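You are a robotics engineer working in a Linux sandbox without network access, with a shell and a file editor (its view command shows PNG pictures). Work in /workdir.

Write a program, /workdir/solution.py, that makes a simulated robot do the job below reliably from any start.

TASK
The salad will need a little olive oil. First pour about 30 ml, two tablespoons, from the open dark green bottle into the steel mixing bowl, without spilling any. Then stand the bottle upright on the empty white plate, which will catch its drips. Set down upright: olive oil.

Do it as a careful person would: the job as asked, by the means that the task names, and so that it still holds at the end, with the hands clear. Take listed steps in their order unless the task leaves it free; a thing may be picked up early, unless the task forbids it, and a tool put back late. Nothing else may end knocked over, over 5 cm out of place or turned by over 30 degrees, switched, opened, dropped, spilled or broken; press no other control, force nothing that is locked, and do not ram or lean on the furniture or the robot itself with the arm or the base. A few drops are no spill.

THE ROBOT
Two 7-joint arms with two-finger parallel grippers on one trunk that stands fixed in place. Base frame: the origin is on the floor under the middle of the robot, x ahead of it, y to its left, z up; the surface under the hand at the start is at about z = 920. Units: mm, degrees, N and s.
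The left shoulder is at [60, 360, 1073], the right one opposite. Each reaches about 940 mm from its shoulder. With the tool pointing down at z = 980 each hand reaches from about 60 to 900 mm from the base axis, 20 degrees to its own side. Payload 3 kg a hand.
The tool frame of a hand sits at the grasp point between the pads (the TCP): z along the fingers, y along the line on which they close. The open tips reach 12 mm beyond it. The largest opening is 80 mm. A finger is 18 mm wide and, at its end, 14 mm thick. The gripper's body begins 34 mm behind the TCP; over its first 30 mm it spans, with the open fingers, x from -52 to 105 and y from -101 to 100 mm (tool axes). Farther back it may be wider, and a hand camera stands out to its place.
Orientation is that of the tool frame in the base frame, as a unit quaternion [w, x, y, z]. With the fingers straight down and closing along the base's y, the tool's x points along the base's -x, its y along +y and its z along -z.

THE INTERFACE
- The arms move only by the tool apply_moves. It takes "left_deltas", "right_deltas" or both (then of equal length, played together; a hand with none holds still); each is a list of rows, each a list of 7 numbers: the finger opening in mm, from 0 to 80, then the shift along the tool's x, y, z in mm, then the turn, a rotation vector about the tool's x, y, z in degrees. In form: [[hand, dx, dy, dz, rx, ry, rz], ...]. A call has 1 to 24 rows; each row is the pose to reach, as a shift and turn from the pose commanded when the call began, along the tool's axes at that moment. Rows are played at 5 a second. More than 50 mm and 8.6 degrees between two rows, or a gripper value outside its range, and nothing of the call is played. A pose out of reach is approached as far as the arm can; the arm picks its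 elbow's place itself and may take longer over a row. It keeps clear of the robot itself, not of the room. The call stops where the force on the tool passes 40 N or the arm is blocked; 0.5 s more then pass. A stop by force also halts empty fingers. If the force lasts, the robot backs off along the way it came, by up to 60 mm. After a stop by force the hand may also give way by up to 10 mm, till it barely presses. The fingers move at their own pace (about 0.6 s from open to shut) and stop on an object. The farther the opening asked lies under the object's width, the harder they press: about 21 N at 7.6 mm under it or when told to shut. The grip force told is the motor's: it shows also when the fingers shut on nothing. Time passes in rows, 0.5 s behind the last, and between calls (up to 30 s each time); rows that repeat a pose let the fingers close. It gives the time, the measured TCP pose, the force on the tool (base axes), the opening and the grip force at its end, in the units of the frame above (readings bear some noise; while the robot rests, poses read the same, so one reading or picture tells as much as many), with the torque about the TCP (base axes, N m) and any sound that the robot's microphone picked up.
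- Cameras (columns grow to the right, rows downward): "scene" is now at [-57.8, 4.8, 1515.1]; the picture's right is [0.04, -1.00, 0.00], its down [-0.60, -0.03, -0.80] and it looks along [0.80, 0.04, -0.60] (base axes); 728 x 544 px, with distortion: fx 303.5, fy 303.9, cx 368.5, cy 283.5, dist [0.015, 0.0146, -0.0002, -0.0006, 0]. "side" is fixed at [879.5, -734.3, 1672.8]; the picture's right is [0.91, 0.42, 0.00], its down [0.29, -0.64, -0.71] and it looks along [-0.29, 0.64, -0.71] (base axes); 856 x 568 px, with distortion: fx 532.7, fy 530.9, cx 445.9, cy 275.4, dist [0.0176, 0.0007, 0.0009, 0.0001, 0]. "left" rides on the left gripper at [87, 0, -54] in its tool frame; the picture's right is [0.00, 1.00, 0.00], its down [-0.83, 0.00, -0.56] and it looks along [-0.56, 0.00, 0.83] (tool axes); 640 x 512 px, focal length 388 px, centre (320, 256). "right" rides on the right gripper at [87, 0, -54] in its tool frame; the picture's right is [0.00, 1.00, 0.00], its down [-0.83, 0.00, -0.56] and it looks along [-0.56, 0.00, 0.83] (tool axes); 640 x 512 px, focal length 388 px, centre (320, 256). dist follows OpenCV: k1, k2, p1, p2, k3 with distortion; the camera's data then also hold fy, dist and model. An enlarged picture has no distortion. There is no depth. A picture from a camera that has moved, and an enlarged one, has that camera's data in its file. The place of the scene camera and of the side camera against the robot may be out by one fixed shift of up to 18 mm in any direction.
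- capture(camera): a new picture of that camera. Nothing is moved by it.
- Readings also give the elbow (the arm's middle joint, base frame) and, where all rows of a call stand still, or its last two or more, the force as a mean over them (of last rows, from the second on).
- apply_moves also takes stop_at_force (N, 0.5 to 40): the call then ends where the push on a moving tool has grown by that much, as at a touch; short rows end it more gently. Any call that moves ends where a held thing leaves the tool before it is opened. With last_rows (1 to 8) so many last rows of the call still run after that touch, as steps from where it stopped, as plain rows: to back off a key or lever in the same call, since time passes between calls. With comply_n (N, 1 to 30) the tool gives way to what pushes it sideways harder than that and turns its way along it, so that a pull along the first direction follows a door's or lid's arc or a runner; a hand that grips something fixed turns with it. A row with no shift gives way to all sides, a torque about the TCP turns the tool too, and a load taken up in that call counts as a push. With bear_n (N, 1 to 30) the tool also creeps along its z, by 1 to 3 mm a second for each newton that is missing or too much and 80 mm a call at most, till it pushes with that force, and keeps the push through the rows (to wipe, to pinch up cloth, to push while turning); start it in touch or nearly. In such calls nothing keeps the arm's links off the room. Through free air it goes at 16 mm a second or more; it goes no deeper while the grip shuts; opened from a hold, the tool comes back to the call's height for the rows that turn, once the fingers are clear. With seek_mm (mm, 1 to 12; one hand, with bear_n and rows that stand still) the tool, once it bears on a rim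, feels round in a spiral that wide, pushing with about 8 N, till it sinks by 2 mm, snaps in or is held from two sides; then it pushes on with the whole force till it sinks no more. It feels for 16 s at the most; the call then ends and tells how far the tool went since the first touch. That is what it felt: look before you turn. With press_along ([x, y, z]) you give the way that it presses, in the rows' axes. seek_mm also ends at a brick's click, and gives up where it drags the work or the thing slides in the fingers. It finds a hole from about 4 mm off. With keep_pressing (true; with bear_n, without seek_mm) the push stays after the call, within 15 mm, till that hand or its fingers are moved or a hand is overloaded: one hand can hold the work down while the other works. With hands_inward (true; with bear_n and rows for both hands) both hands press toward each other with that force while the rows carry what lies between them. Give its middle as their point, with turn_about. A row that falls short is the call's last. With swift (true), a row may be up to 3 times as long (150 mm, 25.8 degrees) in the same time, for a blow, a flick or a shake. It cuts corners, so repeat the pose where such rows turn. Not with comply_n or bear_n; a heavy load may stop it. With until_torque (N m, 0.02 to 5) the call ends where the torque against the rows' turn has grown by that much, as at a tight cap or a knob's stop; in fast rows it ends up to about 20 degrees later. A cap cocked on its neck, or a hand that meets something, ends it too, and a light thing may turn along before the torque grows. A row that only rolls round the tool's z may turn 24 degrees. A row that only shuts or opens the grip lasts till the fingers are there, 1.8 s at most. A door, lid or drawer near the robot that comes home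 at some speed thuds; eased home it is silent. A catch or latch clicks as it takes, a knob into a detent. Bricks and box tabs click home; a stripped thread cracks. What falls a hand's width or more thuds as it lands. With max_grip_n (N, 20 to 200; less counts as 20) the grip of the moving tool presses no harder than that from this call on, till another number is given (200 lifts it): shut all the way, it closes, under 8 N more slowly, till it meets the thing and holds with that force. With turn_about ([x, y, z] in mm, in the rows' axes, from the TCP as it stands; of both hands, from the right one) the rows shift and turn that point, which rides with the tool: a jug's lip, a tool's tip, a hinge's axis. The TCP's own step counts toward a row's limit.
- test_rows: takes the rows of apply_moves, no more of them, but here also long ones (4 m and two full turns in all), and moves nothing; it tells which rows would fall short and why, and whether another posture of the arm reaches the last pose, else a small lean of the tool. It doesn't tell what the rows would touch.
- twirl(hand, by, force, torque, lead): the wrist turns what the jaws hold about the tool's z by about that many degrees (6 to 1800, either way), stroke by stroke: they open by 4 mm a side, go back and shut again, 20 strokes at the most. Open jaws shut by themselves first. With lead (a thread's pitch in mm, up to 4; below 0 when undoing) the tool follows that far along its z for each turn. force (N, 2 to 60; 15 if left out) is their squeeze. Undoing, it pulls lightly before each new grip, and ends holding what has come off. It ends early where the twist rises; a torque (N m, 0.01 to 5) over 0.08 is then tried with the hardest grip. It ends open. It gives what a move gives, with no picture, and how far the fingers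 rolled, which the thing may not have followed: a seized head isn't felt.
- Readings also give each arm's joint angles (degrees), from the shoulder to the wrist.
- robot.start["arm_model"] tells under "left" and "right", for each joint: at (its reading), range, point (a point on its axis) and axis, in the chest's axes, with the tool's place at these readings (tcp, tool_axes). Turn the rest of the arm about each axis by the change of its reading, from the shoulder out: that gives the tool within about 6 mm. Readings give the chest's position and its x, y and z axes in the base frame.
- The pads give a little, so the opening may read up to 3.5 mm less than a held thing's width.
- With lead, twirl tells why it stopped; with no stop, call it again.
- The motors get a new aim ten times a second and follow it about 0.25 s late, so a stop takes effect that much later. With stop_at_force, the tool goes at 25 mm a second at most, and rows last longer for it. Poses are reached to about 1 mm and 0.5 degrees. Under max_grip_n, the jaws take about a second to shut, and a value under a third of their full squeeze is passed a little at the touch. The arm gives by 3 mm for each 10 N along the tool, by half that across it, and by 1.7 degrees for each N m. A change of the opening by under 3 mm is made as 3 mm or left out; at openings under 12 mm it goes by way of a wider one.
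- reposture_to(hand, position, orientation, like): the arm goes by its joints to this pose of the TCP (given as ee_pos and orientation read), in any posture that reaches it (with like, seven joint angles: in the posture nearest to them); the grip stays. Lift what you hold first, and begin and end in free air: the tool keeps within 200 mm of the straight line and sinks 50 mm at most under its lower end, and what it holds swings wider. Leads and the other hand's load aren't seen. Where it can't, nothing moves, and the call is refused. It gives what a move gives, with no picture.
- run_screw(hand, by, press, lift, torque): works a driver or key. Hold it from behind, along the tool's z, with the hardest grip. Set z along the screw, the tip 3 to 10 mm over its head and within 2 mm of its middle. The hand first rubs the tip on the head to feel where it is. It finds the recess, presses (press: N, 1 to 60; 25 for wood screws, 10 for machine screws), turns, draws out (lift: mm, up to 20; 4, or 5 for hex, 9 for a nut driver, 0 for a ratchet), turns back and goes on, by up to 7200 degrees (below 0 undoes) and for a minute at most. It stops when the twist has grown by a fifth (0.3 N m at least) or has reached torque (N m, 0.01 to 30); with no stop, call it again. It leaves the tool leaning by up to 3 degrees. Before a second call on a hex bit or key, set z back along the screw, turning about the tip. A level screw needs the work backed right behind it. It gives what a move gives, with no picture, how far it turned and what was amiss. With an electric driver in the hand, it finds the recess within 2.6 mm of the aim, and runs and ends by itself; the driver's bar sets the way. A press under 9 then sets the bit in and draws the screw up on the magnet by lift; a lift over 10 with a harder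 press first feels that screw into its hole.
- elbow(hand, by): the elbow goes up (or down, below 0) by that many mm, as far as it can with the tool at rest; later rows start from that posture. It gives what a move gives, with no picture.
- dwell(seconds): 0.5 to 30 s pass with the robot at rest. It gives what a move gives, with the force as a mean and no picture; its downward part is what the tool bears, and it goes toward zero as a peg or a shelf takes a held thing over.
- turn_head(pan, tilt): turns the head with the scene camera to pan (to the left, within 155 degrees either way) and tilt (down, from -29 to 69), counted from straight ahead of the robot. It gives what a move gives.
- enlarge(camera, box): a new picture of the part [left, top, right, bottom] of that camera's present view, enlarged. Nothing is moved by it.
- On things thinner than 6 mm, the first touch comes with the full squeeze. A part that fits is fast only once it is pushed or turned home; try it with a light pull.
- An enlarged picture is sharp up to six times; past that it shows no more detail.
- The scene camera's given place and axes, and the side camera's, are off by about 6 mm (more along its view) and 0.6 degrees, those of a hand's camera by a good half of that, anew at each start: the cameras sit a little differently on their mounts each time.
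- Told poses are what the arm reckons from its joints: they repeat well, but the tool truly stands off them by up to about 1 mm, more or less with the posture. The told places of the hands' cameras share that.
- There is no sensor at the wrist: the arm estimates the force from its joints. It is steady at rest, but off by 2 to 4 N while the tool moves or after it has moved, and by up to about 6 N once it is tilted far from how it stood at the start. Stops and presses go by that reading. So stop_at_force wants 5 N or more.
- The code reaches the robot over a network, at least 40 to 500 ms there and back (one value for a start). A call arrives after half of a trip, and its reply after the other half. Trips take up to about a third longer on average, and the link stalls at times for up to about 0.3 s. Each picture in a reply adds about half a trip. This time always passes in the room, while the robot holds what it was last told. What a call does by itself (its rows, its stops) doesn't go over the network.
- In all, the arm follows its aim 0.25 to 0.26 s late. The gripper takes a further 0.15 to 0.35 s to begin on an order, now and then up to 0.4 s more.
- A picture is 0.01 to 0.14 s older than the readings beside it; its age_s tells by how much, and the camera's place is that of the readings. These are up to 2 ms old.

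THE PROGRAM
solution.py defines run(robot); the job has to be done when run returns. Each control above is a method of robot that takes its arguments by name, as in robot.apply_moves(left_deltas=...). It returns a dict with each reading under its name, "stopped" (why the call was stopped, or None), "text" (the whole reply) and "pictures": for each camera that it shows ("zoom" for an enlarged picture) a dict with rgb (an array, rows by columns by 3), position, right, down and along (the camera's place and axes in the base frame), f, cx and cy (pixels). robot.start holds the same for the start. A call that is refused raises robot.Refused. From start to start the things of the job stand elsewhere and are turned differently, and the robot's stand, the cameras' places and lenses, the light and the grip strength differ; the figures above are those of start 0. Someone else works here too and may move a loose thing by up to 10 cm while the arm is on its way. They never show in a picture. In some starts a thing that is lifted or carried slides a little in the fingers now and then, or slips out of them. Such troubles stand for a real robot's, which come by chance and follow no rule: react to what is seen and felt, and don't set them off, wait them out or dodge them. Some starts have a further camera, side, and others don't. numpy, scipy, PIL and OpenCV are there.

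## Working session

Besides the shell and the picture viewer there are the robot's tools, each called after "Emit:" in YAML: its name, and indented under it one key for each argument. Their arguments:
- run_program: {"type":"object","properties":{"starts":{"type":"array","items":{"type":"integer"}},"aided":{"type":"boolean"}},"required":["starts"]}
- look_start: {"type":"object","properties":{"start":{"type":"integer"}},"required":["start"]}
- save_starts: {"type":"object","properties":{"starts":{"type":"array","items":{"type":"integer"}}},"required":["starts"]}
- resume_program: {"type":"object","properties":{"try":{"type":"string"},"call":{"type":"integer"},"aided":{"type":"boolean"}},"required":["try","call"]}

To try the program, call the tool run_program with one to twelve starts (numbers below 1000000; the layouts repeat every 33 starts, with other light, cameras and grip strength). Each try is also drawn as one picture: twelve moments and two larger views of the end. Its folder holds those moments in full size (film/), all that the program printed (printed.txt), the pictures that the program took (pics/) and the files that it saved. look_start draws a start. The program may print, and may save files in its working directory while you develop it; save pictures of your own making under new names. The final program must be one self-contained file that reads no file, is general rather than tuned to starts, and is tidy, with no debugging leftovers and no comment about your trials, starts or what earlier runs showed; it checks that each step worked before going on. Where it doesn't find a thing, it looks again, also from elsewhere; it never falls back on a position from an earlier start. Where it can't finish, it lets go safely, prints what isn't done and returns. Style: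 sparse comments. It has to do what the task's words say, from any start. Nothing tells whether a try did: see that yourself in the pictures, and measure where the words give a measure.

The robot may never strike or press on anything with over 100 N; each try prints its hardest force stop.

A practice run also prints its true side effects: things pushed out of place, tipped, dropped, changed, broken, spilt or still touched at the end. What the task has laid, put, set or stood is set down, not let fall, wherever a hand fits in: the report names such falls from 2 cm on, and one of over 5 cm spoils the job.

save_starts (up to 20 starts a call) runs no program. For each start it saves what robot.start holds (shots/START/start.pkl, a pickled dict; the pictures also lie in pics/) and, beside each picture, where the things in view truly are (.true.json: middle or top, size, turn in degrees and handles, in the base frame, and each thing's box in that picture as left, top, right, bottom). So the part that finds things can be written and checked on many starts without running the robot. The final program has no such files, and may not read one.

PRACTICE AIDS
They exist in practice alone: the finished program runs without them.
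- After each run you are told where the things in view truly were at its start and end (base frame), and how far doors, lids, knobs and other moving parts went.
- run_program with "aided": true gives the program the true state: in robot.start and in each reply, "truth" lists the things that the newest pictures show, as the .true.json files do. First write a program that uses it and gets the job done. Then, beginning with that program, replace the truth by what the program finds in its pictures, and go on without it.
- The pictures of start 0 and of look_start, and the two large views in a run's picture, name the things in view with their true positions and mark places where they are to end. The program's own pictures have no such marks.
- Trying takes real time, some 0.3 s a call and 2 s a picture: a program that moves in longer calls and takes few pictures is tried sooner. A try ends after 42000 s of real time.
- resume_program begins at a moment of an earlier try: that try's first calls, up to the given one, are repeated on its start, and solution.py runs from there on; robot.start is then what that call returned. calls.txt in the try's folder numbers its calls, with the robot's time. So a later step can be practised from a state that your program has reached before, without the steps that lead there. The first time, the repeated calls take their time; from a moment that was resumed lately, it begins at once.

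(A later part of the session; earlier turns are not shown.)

View /workdir/view/m1.png

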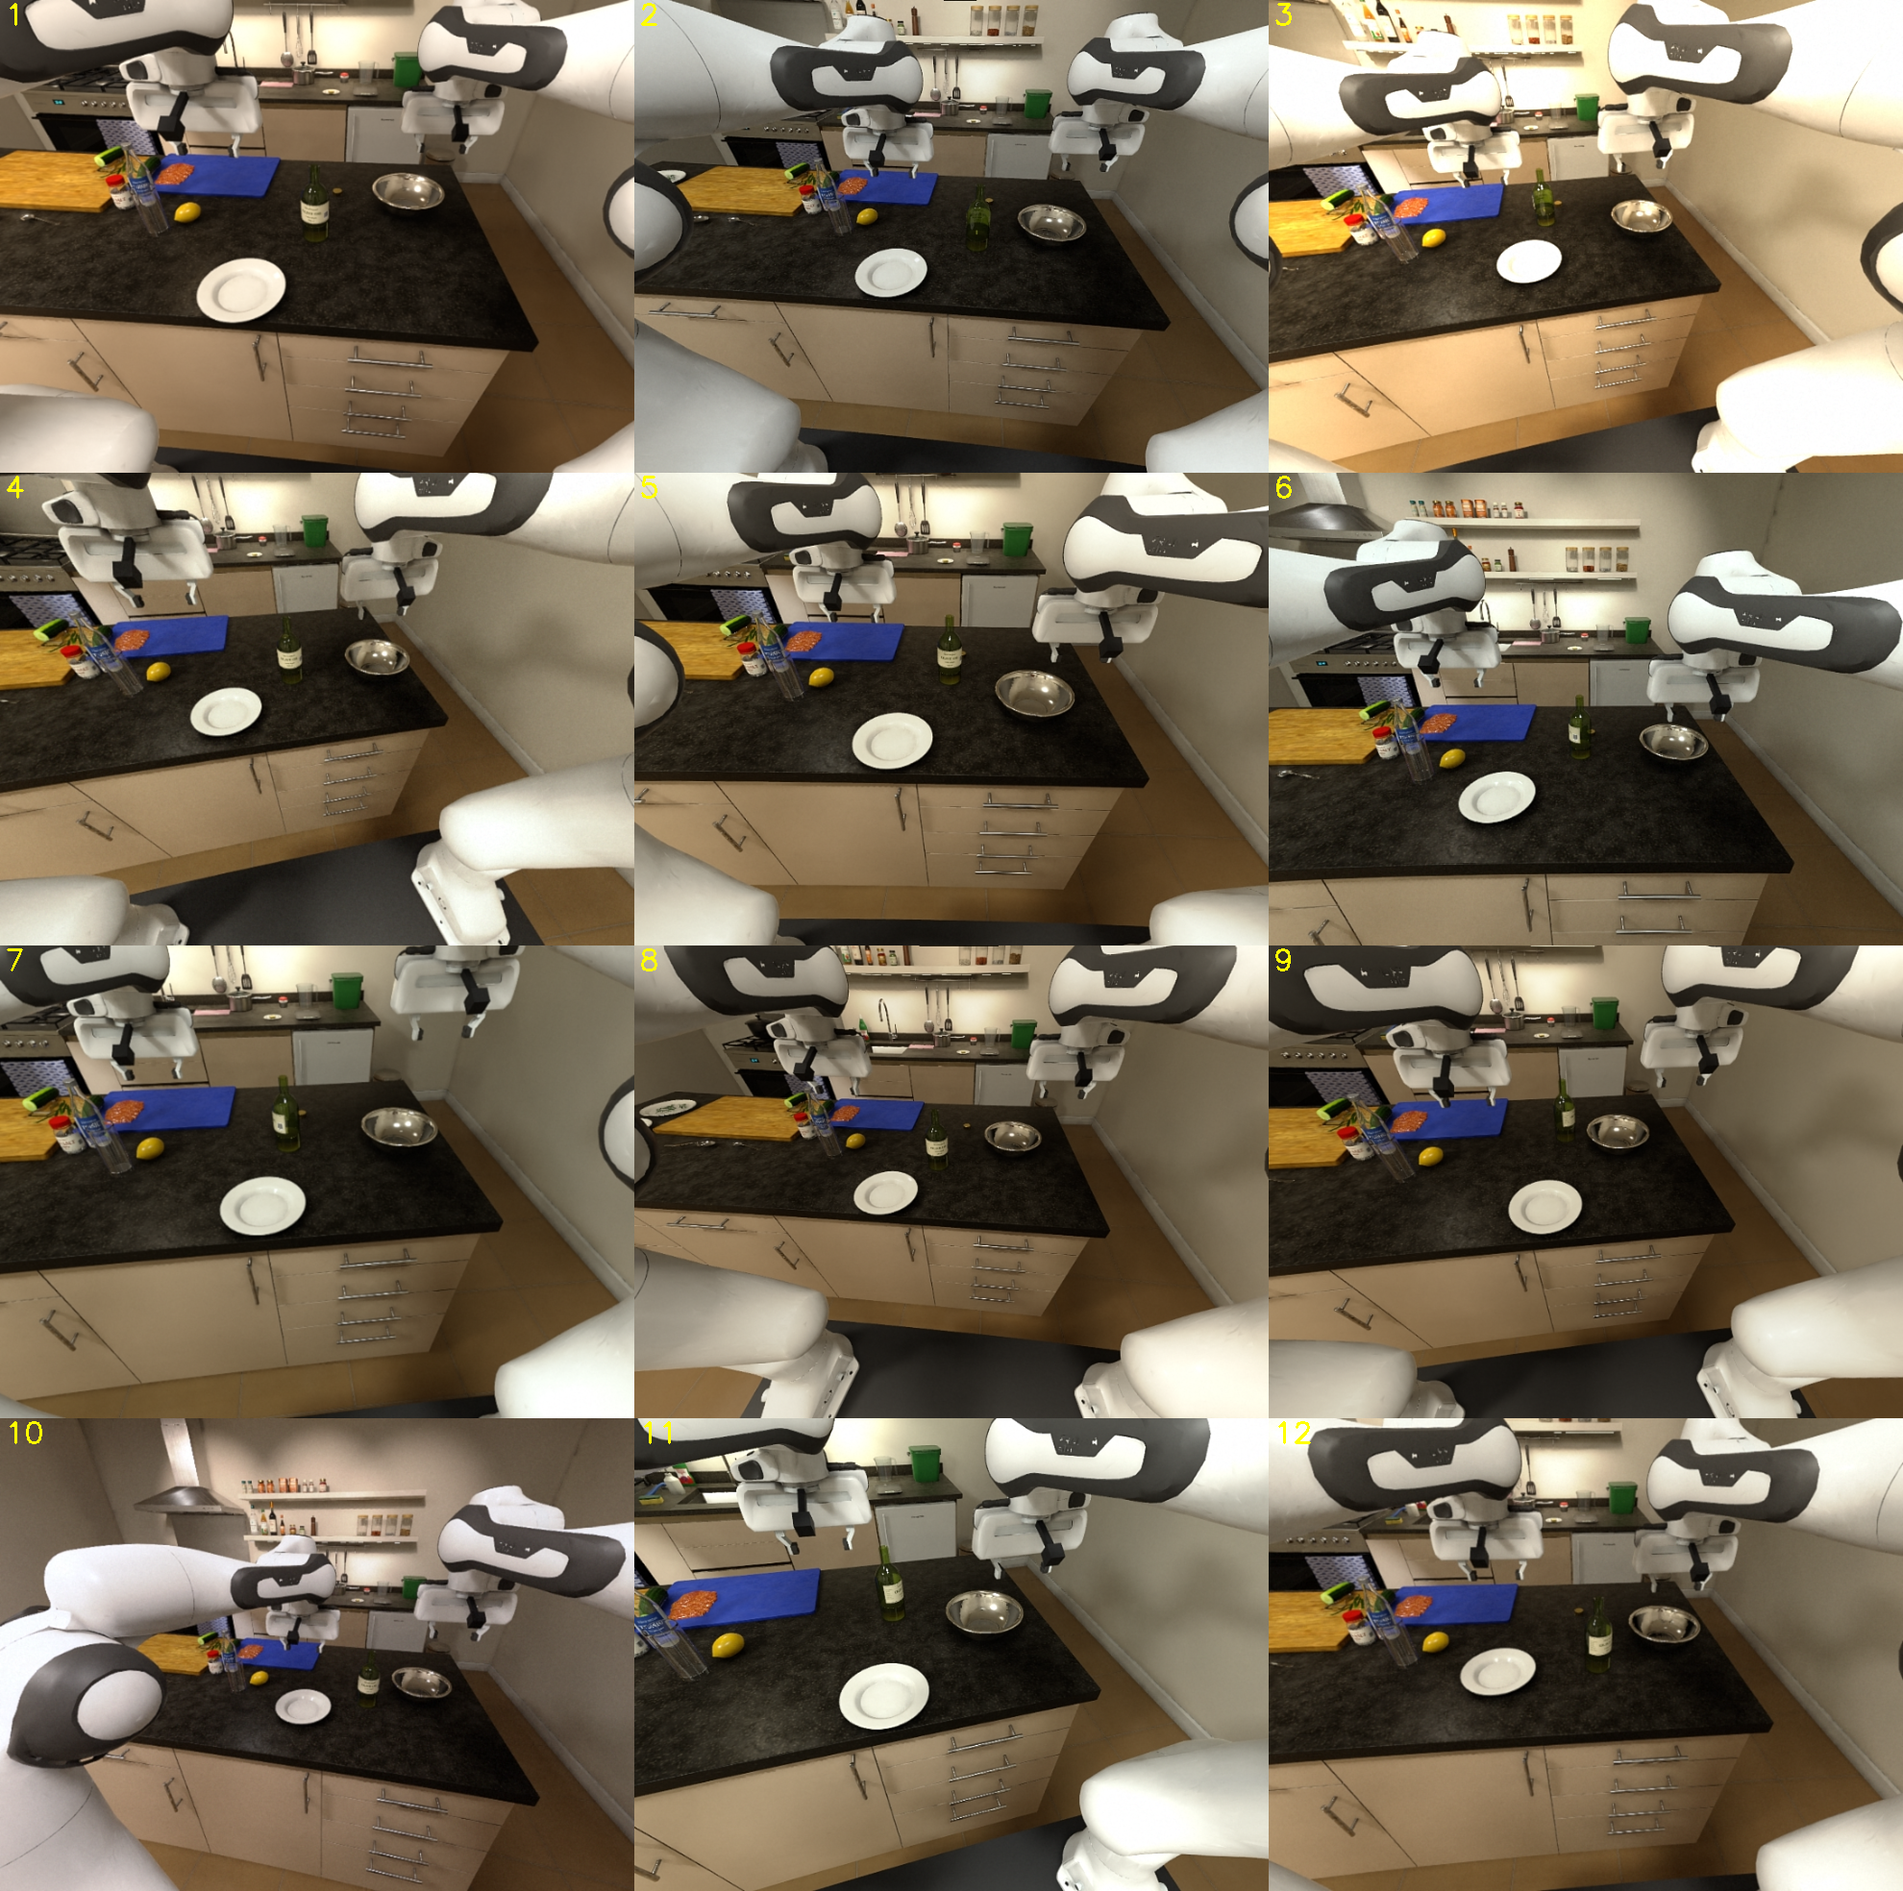

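```bash
cd /workdir; cat > solution.py <<'EOF'
import numpy as np, pickle
def run(robot):
    s = robot.start
    print(s.get('truth'))
    for cam in ('scene','side'):
        r = robot.capture(camera=cam)
        print(r['text'])
        print(r['truth'])
        for o in r['truth']:
            b = o['box']
            if isinstance(b, dict): b = b[cam]
            cx, cy = (b[0]+b[2])/2, (b[1]+b[3])/2
            h = max(b[2]-b[0], b[3]-b[1])*0.65
            z = robot.enlarge(camera=cam, box=[int(cx-h),int(cy-h),int(cx+h),int(cy+h)])
            print(z['text'])
            print({k:(v if k!='rgb' else v.shape) for k,v in z['pictures']['zoom'].items()})
    for i in range(3):
        print(robot.dwell(seconds=1)['text'])
    print(robot.dwell(seconds=10)['text'])
EOF
```

```text
(no output)
```

Emit:
run_program:
  starts: [0]
  aided: true

```text
start 0: the program crashed; ended at 0 s after 1 calls; force stops 0; side effects: none; picture: runs/002_start0/film.png
truly, at the start (base frame, mm): olive oil bottle middle [730.0, -113.0, 1034.0], turned 112.0 degrees; steel mixing bowl middle [730.0, -333.0, 955.0], turned -4.0 degrees; salad plate middle [747.0, 207.0, 932.0], turned -71.0 degrees
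truly, at the end (base frame, mm): olive oil bottle middle [730.0, -113.0, 1034.0], turned 112.0 degrees; steel mixing bowl middle [730.0, -333.0, 955.0], turned -4.0 degrees; salad plate middle [747.0, 207.0, 932.0], turned -71.0 degrees
[{'name': 'olive oil bottle', 'centre': [730.0, -113.0, 1034.0], 'size': [78.0, 78.0, 228.0], 'yaw': 112.0, 'tilt': 0, 'foot_top_z': [920.0, 1148.0]}, {'name': 'steel mixing bowl', 'centre': [730.0, -333.0, 955.0], 'size': [231.0, 228.0, 70.0], 'yaw': -4.0, 'tilt': 0, 'foot_top_z': [920.0, 990.0]}, {'name': 'salad plate', 'centre': [747.0, 207.0, 932.0], 'size': [210.0, 207.0, 25.0], 'yaw': -71.0, 'tilt': 0, 'foot_top_z': [920.0, 945.0]}]
taken
[{'name': 'olive oil bottle', 'centre': [730.0, -113.0, 1034.0], 'size': [78.0, 78.0, 228.0], 'yaw': 112.0, 'tilt': 0, 'foot_top_z': [920.0, 1148.0]}, {'name': 'steel mixing bowl', 'centre': [730.0, -333.0, 955.0], 'size': [231.0, 228.0, 70.0], 'yaw': -4.0, 'tilt': 0, 'foot_top_z': [920.0, 990.0]}, {'name': 'salad plate', 'centre': [747.0, 207.0, 932.0], 'size': [210.0, 207.0, 25.0], 'yaw': -71.0, 'tilt': 0, 'foot_top_z': [920.0, 945.0]}]
Traceback (most recent call last):
  File "solution.py", line 10, in run
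    b = o['box']
        ~^^^^^^^
KeyError: 'box'
```

```bash
cd /workdir; cat > solution.py <<'EOF'
import numpy as np, pickle
def proj(p, X):
    d = np.array(X,float)-p['position']
    return np.array([p['cx']+p['f']*d@p['right']/(d@p['along']), p['cy']+p['f']*d@p['down']/(d@p['along'])]), d@p['along']
def run(robot):
    s = robot.start
    for cam in ('scene','side'):
        p = s['pictures'][cam]
        for o in s['truth'][:2]:
            (cx,cy),d = proj(p,o['centre'])
            h = 135*p['f']/d
            z = robot.enlarge(camera=cam, box=[int(cx-h),int(cy-h),int(cx+h),int(cy+h)])
            print(z['text'])
            print({k:(v if k!='rgb' else v.shape) for k,v in z['pictures']['zoom'].items()})
    for i in range(3):
        print(robot.dwell(seconds=1)['text'])
    print(robot.dwell(seconds=10)['text'])
EOF
```

```text
(no output)
```

Emit:
run_program:
  starts: [0]
  aided: true

```text
start 0: the program ran to its end; ended at 16 s after 8 calls; force stops 0; side effects: none; picture: runs/003_start0/film.png
truly, at the start (base frame, mm): olive oil bottle middle [730.0, -113.0, 1034.0], turned 112.0 degrees; steel mixing bowl middle [730.0, -333.0, 955.0], turned -4.0 degrees; salad plate middle [747.0, 207.0, 932.0], turned -71.0 degrees
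truly, at the end (base frame, mm): olive oil bottle middle [730.0, -113.0, 1034.0], turned 112.0 degrees; steel mixing bowl middle [730.0, -333.0, 955.0], turned -4.0 degrees; salad plate middle [747.0, 207.0, 932.0], turned -71.0 degrees
98.7, 7.9]
right_elbow: [-8.9, -357.3, 1392.0]
chest position: [-0.0, 0.3, 1072.9]
chest axes: [[1.0, 0.0, 0.0], [0.0, 1.0, 0.0], [0.0, 0.0, 1.0]]
head pan, tilt: [2.6, 36.6]
time: 3.9
left_ee_pos: [599.9, 118.6, 1258.6]
left_orientation: [0.0, 0.0, 1.0, 0.0]
left_ft_force: [-0.1, 0.0, -0.2]
left_mean force: [-0.11, 0.08, -0.12]
left_moment: [0.01, -0.02, 0.01]
left_width: 79.9
left_gripper_force: 0.0
left_joint angles: [19.1, 7.2, 5.4, 81.9, -0.7, 91.0, 24.5]
left_elbow: [172.1, 312.8, 1375.8]
right_ee_pos: [440.8, -291.0, 1324.7]
right_orientation: [0.0, 0.0, 1.0, 0.0]
right_ft_force: [0.0, 0.0, -0.1]
right_mean force: [0.01, 0.05, -0.1]
right_moment: [0.0, 0.0, 0.02]
right_width: 79.9
right_gripper_force: 0.0
right_joint angles: [3.4, -26.8, 4.8, 108.0, 2.2, 98.7, 7.9]
right_elbow: [-8.9, -357.3, 1392.0]
chest position: [-0.0, 0.3, 1072.9]
chest axes: [[1.0, 0.0, 0.0], [0.0, 1.0, 0.0], [0.0, 0.0, 1.0]]
head pan, tilt: [2.6, 36.6]
time: 5.4
left_ee_pos: [599.9, 118.6, 1258.6]
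left_orientation: [0.0, 0.0, 1.0, 0.0]
left_ft_force: [-0.1, 0.1, -0.2]
left_mean force: [-0.14, 0.1, -0.13]
left_moment: [0.0, -0.02, 0.01]
left_width: 79.9
left_gripper_force: 0.0
left_joint angles: [19.1, 7.2, 5.4, 81.9, -0.7, 91.0, 24.5]
left_elbow: [172.1, 312.8, 1375.8]
right_ee_pos: [440.8, -291.0, 1324.7]
right_orientation: [0.0, 0.0, 1.0, 0.0]
right_ft_force: [0.0, 0.0, -0.1]
right_mean force: [-0.01, 0.06, -0.08]
right_moment: [-0.01, -0.02, 0.0]
right_width: 79.9
right_gripper_force: 0.0
right_joint angles: [3.4, -26.8, 4.8, 108.0, 2.2, 98.7, 7.9]
right_elbow: [-8.9, -357.3, 1392.0]
chest position: [-0.0, 0.3, 1072.9]
chest axes: [[1.0, 0.0, 0.0], [0.0, 1.0, 0.0], [0.0, 0.0, 1.0]]
head pan, tilt: [2.6, 36.6]
time: 16.0
left_ee_pos: [599.9, 118.6, 1258.7]
left_orientation: [0.0, 0.0, 1.0, 0.0]
left_ft_force: [-0.1, 0.0, -0.1]
left_mean force: [-0.14, 0.07, -0.13]
left_moment: [0.0, -0.01, -0.01]
left_width: 79.9
left_gripper_force: 0.1
left_joint angles: [19.1, 7.2, 5.4, 81.9, -0.7, 91.0, 24.5]
left_elbow: [172.1, 312.8, 1375.8]
right_ee_pos: [440.8, -291.0, 1324.7]
right_orientation: [0.0, 0.0, 1.0, 0.0]
right_ft_force: [0.0, 0.1, -0.1]
right_mean force: [0.01, 0.09, -0.08]
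right_moment: [-0.03, -0.02, 0.01]
right_width: 79.9
right_gripper_force: 0.1
right_joint angles: [3.4, -26.8, 4.8, 108.0, 2.2, 98.7, 7.9]
right_elbow: [-8.9, -357.3, 1392.0]
chest position: [-0.0, 0.3, 1072.9]
chest axes: [[1.0, 0.0, 0.0], [0.0, 1.0, 0.0], [0.0, 0.0, 1.0]]
head pan, tilt: [2.6, 36.6]
```

```bash
cd /workdir; ls -R runs/003_start0; head -20 runs/003_start0/printed.txt; cat runs/003_start0/calls.txt
```

```text
runs/003_start0:
calls.txt
film
film.png
pics
printed.txt
solution.py

runs/003_start0/film:
00_0s.png
01_0s.png
02_5s.png
03_5s.png
04_5s.png
05_5s.png
06_16s.png
07_16s.png
08_16s.png
09_16s.png
10_16s.png
11_16s.png

runs/003_start0/pics:
000_left.json
000_left.png
000_right.json
000_right.png
000_scene.json
000_scene.png
000_side.json
000_side.png
001_zoom.json
001_zoom.png
002_zoom.json
002_zoom.png
003_zoom.json
003_zoom.png
004_zoom.json
004_zoom.png
6.05 times; it has an f, cx and cy of its own
{'position': array([ -57.8,    4.8, 1515.1]), 'right': array([ 0.045, -0.999,  0.   ]), 'down': array([-0.5963, -0.0268, -0.8023]), 'along': array([ 0.8015,  0.0361, -0.5969]), 'f': 1834.9, 'cx': 59.0, 'cy': 437.2, 'age_s': 0.053, 'rgb': (543, 728, 3)}
6.33 times; it has an f, cx and cy of its own
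{'position': array([ -57.8,    4.8, 1515.1]), 'right': array([ 0.045, -0.999,  0.   ]), 'down': array([-0.5963, -0.0268, -0.8023]), 'along': array([ 0.8015,  0.0361, -0.5969]), 'f': 1920.3, 'cx': -383.5, 'cy': 299.7, 'age_s': 0.036, 'rgb': (543, 728, 3)}
3.54 times; it has an f, cx and cy of its own
{'position': array([ 879.5, -734.3, 1672.8]), 'right': array([0.9098, 0.4151, 0.    ]), 'down': array([ 0.2939, -0.6441, -0.7062]), 'along': array([-0.2932,  0.6425, -0.708 ]), 'f': 1887.9, 'cx': 172.9, 'cy': 271.5, 'age_s': 0.081, 'rgb': (569, 856, 3)}
3.22 times; it has an f, cx and cy of its own
{'position': array([ 879.5, -734.3, 1672.8]), 'right': array([0.9098, 0.4151, 0.    ]), 'down': array([ 0.2939, -0.6441, -0.7062]), 'along': array([-0.2932,  0.6425, -0.708 ]), 'f': 1713.7, 'cx': 365.0, 'cy': -146.9, 'age_s': 0.04, 'rgb': (569, 856, 3)}
time: 2.2
left_ee_pos: [599.9, 118.6, 1258.7]
left_orientation: [0.0, 0.0, 1.0, 0.0]
left_ft_force: [-0.2, 0.0, -0.1]
left_mean force: [-0.1, 0.06, -0.13]
left_moment: [0.01, -0.03, -0.01]
left_width: 79.9
left_gripper_force: 0.1
left_joint angles: [19.1, 7.2, 5.4, 81.9, -0.7, 91.0, 24.5]
left_elbow: [172.1, 312.8, 1375.8]
right_ee_pos: [440.8, -291.0, 1324.7]
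right_orientation: [0.0, 0.0, 1.0, 0.0]
1 0.1 s enlarge
2 0.3 s enlarge
3 0.4 s enlarge
4 0.6 s enlarge
5 2.2 s dwell
6 3.9 s dwell
7 5.4 s dwell
8 16.0 s dwell
```

```bash
cd /workdir; cat > mont.py <<'EOF'
import sys,cv2,numpy as np,os
def mont(files,out,cols=3,w=640,gain=1.0,labels=None):
    ims=[]
    for i,f in enumerate(files):
        im=cv2.imread(f) if isinstance(f,str) else f
        if gain!=1: im=(255*(im/255.)**(1/gain)).astype(np.uint8)
        h=int(w*0.8)
        s=min(w/im.shape[1],h/im.shape[0])
        im=cv2.resize(im,None,fx=s,fy=s,interpolation=cv2.INTER_AREA if s<1 else cv2.INTER_CUBIC)
        c=np.zeros((h,w,3),np.uint8); c[:im.shape[0],:im.shape[1]]=im[:h,:w]
        lab=labels[i] if labels else (os.path.basename(f) if isinstance(f,str) else str(i))
        cv2.putText(c,lab,(4,16),0,0.5,(0,255,255),1)
        ims.append(c)
    while len(ims)%cols: ims.append(np.zeros_like(ims[0]))
    cv2.imwrite(out,np.vstack([np.hstack(ims[i:i+cols]) for i in range(0,len(ims),cols)]))
if __name__=='__main__':
    mont(sys.argv[5:],sys.argv[1],int(sys.argv[2]),int(sys.argv[3]),float(sys.argv[4]))
EOF
python3 mont.py view/m.png 2 800 1.4 runs/003_start0/pics/*zoom.png
```

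```text
(no output)
```

View /workdir/view/m.png

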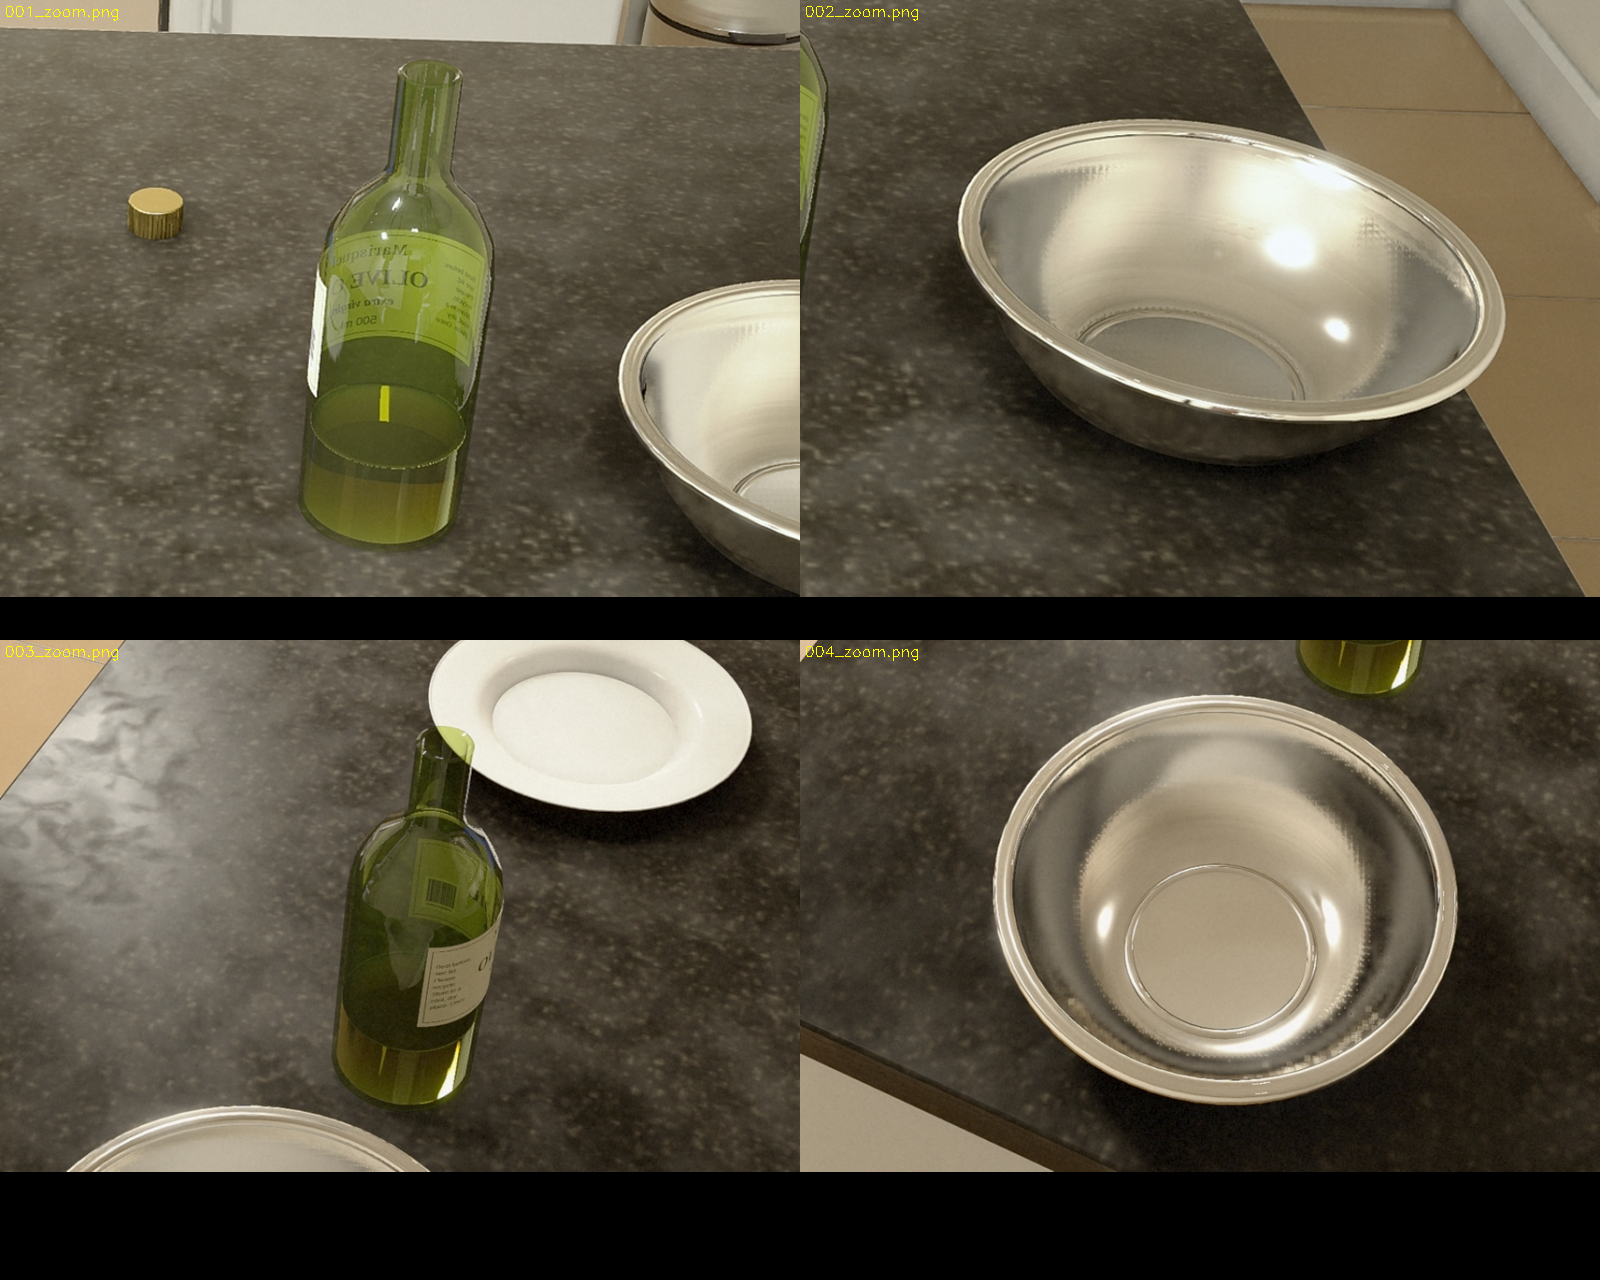

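```bash
cd /workdir; cat > kin.py <<'EOF'
import numpy as np, pickle
from scipy.spatial.transform import Rotation as Rot
from scipy.optimize import least_squares
class Arm:
    def __init__(s, m, chest):
        s.at=np.array(m['at']); s.lim=np.array(m['range']); s.pt=np.array(m['point'])+chest; s.ax=np.array(m['axis']); s.ax/=np.linalg.norm(s.ax,axis=1)[:,None]
        s.tcp=np.array(m['tcp'])+chest; s.R0=Rot.from_matrix(np.array(m['tool_axes']).T).as_matrix()
    def fk(s,q):
        R=np.eye(3); t=np.zeros(3); pts=[]; axs=[]
        for i in range(7):
            pts.append(R@s.pt[i]+t); axs.append(R@s.ax[i])
            Ri=Rot.from_rotvec(s.ax[i]*np.radians(q[i]-s.at[i])).as_matrix()
            t=R@(s.pt[i]-Ri@s.pt[i])+t; R=R@Ri
        return R@s.tcp+t, R@s.R0, np.array(pts), np.array(axs)
    def ik(s,p,R,q0,w=0.02,margin=3):
        def f(q):
            P,Q,_,_=s.fk(q)
            return np.r_[P-p, 300*Rot.from_matrix(Q@R.T).as_rotvec(), w*(q-q0)]
        lo,hi=s.lim[:,0]+margin,s.lim[:,1]-margin
        r=least_squares(f,np.clip(q0,lo+.1,hi-.1),bounds=(lo,hi),max_nfev=60)
        return r.x, np.linalg.norm(r.fun[:6])
def side(yaw,pitch=0,roll=0):
    z=np.array([np.cos(np.radians(yaw)),np.sin(np.radians(yaw)),0]); x=np.array([0,0,1.]); y=np.cross(z,x)
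    R=np.c_[x,y,z]
    R=Rot.from_rotvec(-y*np.radians(pitch)).as_matrix()@R
    return Rot.from_rotvec(z*np.radians(roll)).as_matrix()@R
d=pickle.load(open('/workdir/shots/0/start.pkl','rb'))
RA=Arm(d['arm_model']['right'],np.array(d['chest position'])); LA=Arm(d['arm_model']['left'],np.array(d['chest position']))
EOF
python3 -c "
from kin import *
np.set_printoptions(precision=0,suppress=True,linewidth=200)
print(RA.fk(np.zeros(7)))
print(side(0,20).round(2))
rng=np.random.default_rng(0)
for p,yaw in (((730,-113,1040),20),((872,10,1040),24),((801,144,1040),34),((468,17,1050),43),((654,-100,1040),24),((642,-180,1050),17)):
    print(p,yaw)
    sols=[]
    for k in range(25):
        q0=rng.uniform(RA.lim[:,0],RA.lim[:,1])*0.8
        q,e=RA.ik(np.array(p),side(yaw),q0)
        if e<1 :
            P,Q,pts,ax=RA.fk(q); sols.append(np.r_[q,pts[3],pts[4]])
    for s in sorted(sols,key=lambda s:-s[9]): print('   ',s[:7],s[7:10],s[10:])
"

```

```text
(array([ -28., -360., 1980.]), array([[ 1.,  0.,  0.],
       [-0.,  1., -0.],
       [-0.,  0.,  1.]]), array([[  60., -360., 1073.],
       [  60., -360., 1073.],
       [  60., -360., 1389.],
       [ 143., -360., 1389.],
       [  60., -360., 1773.],
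       [  60., -360., 1773.],
       [ -28., -360., 1880.]]), array([[ 0.,  0.,  1.],
       [ 0.,  1.,  0.],
       [ 0., -0.,  1.],
       [-0.,  1.,  0.],
       [-0., -0.,  1.],
       [ 0.,  1.,  0.],
       [ 0., -0.,  1.]]))
[[ 0.  0.  1.]
 [ 0. -1.  0.]
 [ 1.  0. -0.]]
(730, -113, 1040) 20
(872, 10, 1040) 24
(801, 144, 1040) 34
(468, 17, 1050) 43
(654, -100, 1040) 24
(642, -180, 1050) 17
```

```bash
cd /workdir; python3 -c "
import cv2,json,numpy as np
p=json.load(open('runs/003_start0/pics/001_zoom.json')); im=cv2.imread('runs/003_start0/pics/001_zoom.png')
p={k:np.array(v) for k,v in p.items()}
# rectified view in vertical plane through the bottle axis
c=np.array([730,-113,920.]); v=c-p['position']; v[2]=0; v/=np.linalg.norm(v); u=np.array([v[1],-v[0],0])
S=4
a,h=np.meshgrid(np.arange(-80*S,80*S)/S,np.arange(270*S,-40*S,-1)/S)
X=c+a[...,None]*u+h[...,None]*np.array([0,0,1])-p['position']
z=X@p['along']; px=p['cx']+p['f']*(X@p['right'])/z; py=p['cy']+p['f']*(X@p['down'])/z
o=cv2.remap(im,px.astype('f'),py.astype('f'),cv2.INTER_CUBIC)
o=(255*(o/255.)**0.6).astype(np.uint8)
for k in range(-40,270,10):
    cv2.line(o,(0,(270-k)*S),(20,(270-k)*S),(0,255,255)); cv2.putText(o,str(k),(22,(270-k)*S+4),0,.4,(0,255,255))
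for k in range(-70,80,10):
    cv2.line(o,((k+80)*S,0),((k+80)*S,20),(0,255,255)); cv2.putText(o,str(k),((k+80)*S-10,32),0,.4,(0,255,255))
cv2.imwrite('view/r.png',o)
"

```

```text
(no output)
```

View /workdir/view/r.png

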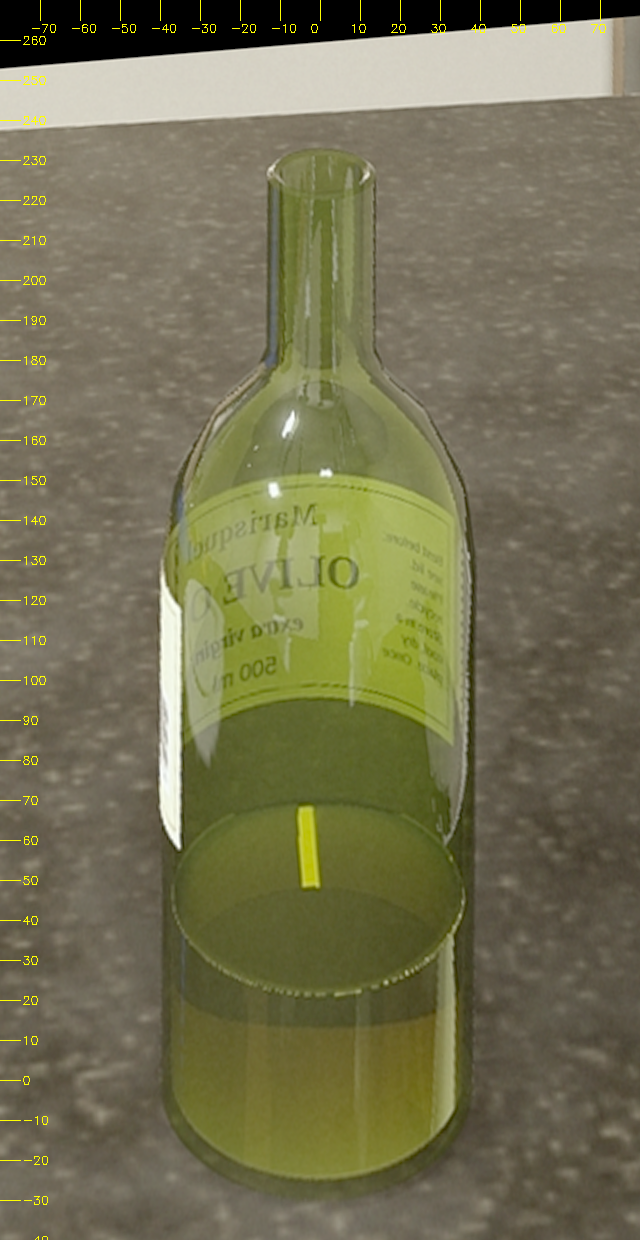

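```bash
cd /workdir; python3 -c "
from kin import *
np.set_printoptions(precision=1,suppress=True,linewidth=200)
rng=np.random.default_rng(0)
for k in range(8):
    q0=rng.uniform(RA.lim[:,0],RA.lim[:,1])*0.8
    q,e=RA.ik(np.array((730,-113,1040)),side(20),q0)
    print(q,e)
print(RA.ik(np.array((730,-113,1040)),side(20),np.array([20,20,0,100,0,-25,0])))
print(RA.fk(np.array([20,20,0,100,0,-25,0])))
"

```

```text
[-54.1  96.   85.9 114.7 161.   40.5 -80.2] 38.82229524352926
[  94.6   96.   -86.   114.5 -161.    39.8   80.1] 38.40069551678242
[  94.6   96.   -86.   114.5 -161.    39.8   80.1] 38.400694222465006
[-145.2  -19.1  161.   115.6  161.    43.4   19.9] 56.42224247971018
[  94.6   96.   -86.   114.5 -161.    39.8   80.2] 38.400690976949306
[  94.6   96.   -86.   114.5 -161.    39.8   80.1] 38.400692869813476
[  94.6   96.   -86.   114.5 -161.    39.8   80.1] 38.40069327745458
[  94.6   96.   -86.   114.5 -161.    39.8   80.1] 38.40069223842717
(array([ 85.9,  96. , -88.6, 113.9,   5.5, -30. , -88.8]), np.float64(107.09644869744784))
(array([ 786.8,  -95.3, 1290.8]), array([[-0.1, -0.3,  0.9],
       [-0. ,  0.9,  0.3],
       [-1. , -0. , -0.1]]), array([[  60. , -359.7, 1072.9],
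       [  60. , -359.7, 1072.9],
       [ 161.5, -322.8, 1369.8],
       [ 234.4, -296.2, 1341.6],
       [ 585.7, -168.4, 1221.1],
       [ 585.7, -168.4, 1221.1],
       [ 693.1, -129.3, 1299.4]]), array([[ 0. ,  0. ,  1. ],
       [-0.3,  0.9,  0. ],
       [ 0.3,  0.1,  0.9],
       [-0.3,  0.9,  0. ],
       [ 0.8,  0.3, -0.5],
       [-0.3,  0.9, -0. ],
       [ 0.9,  0.3, -0.1]]))
```

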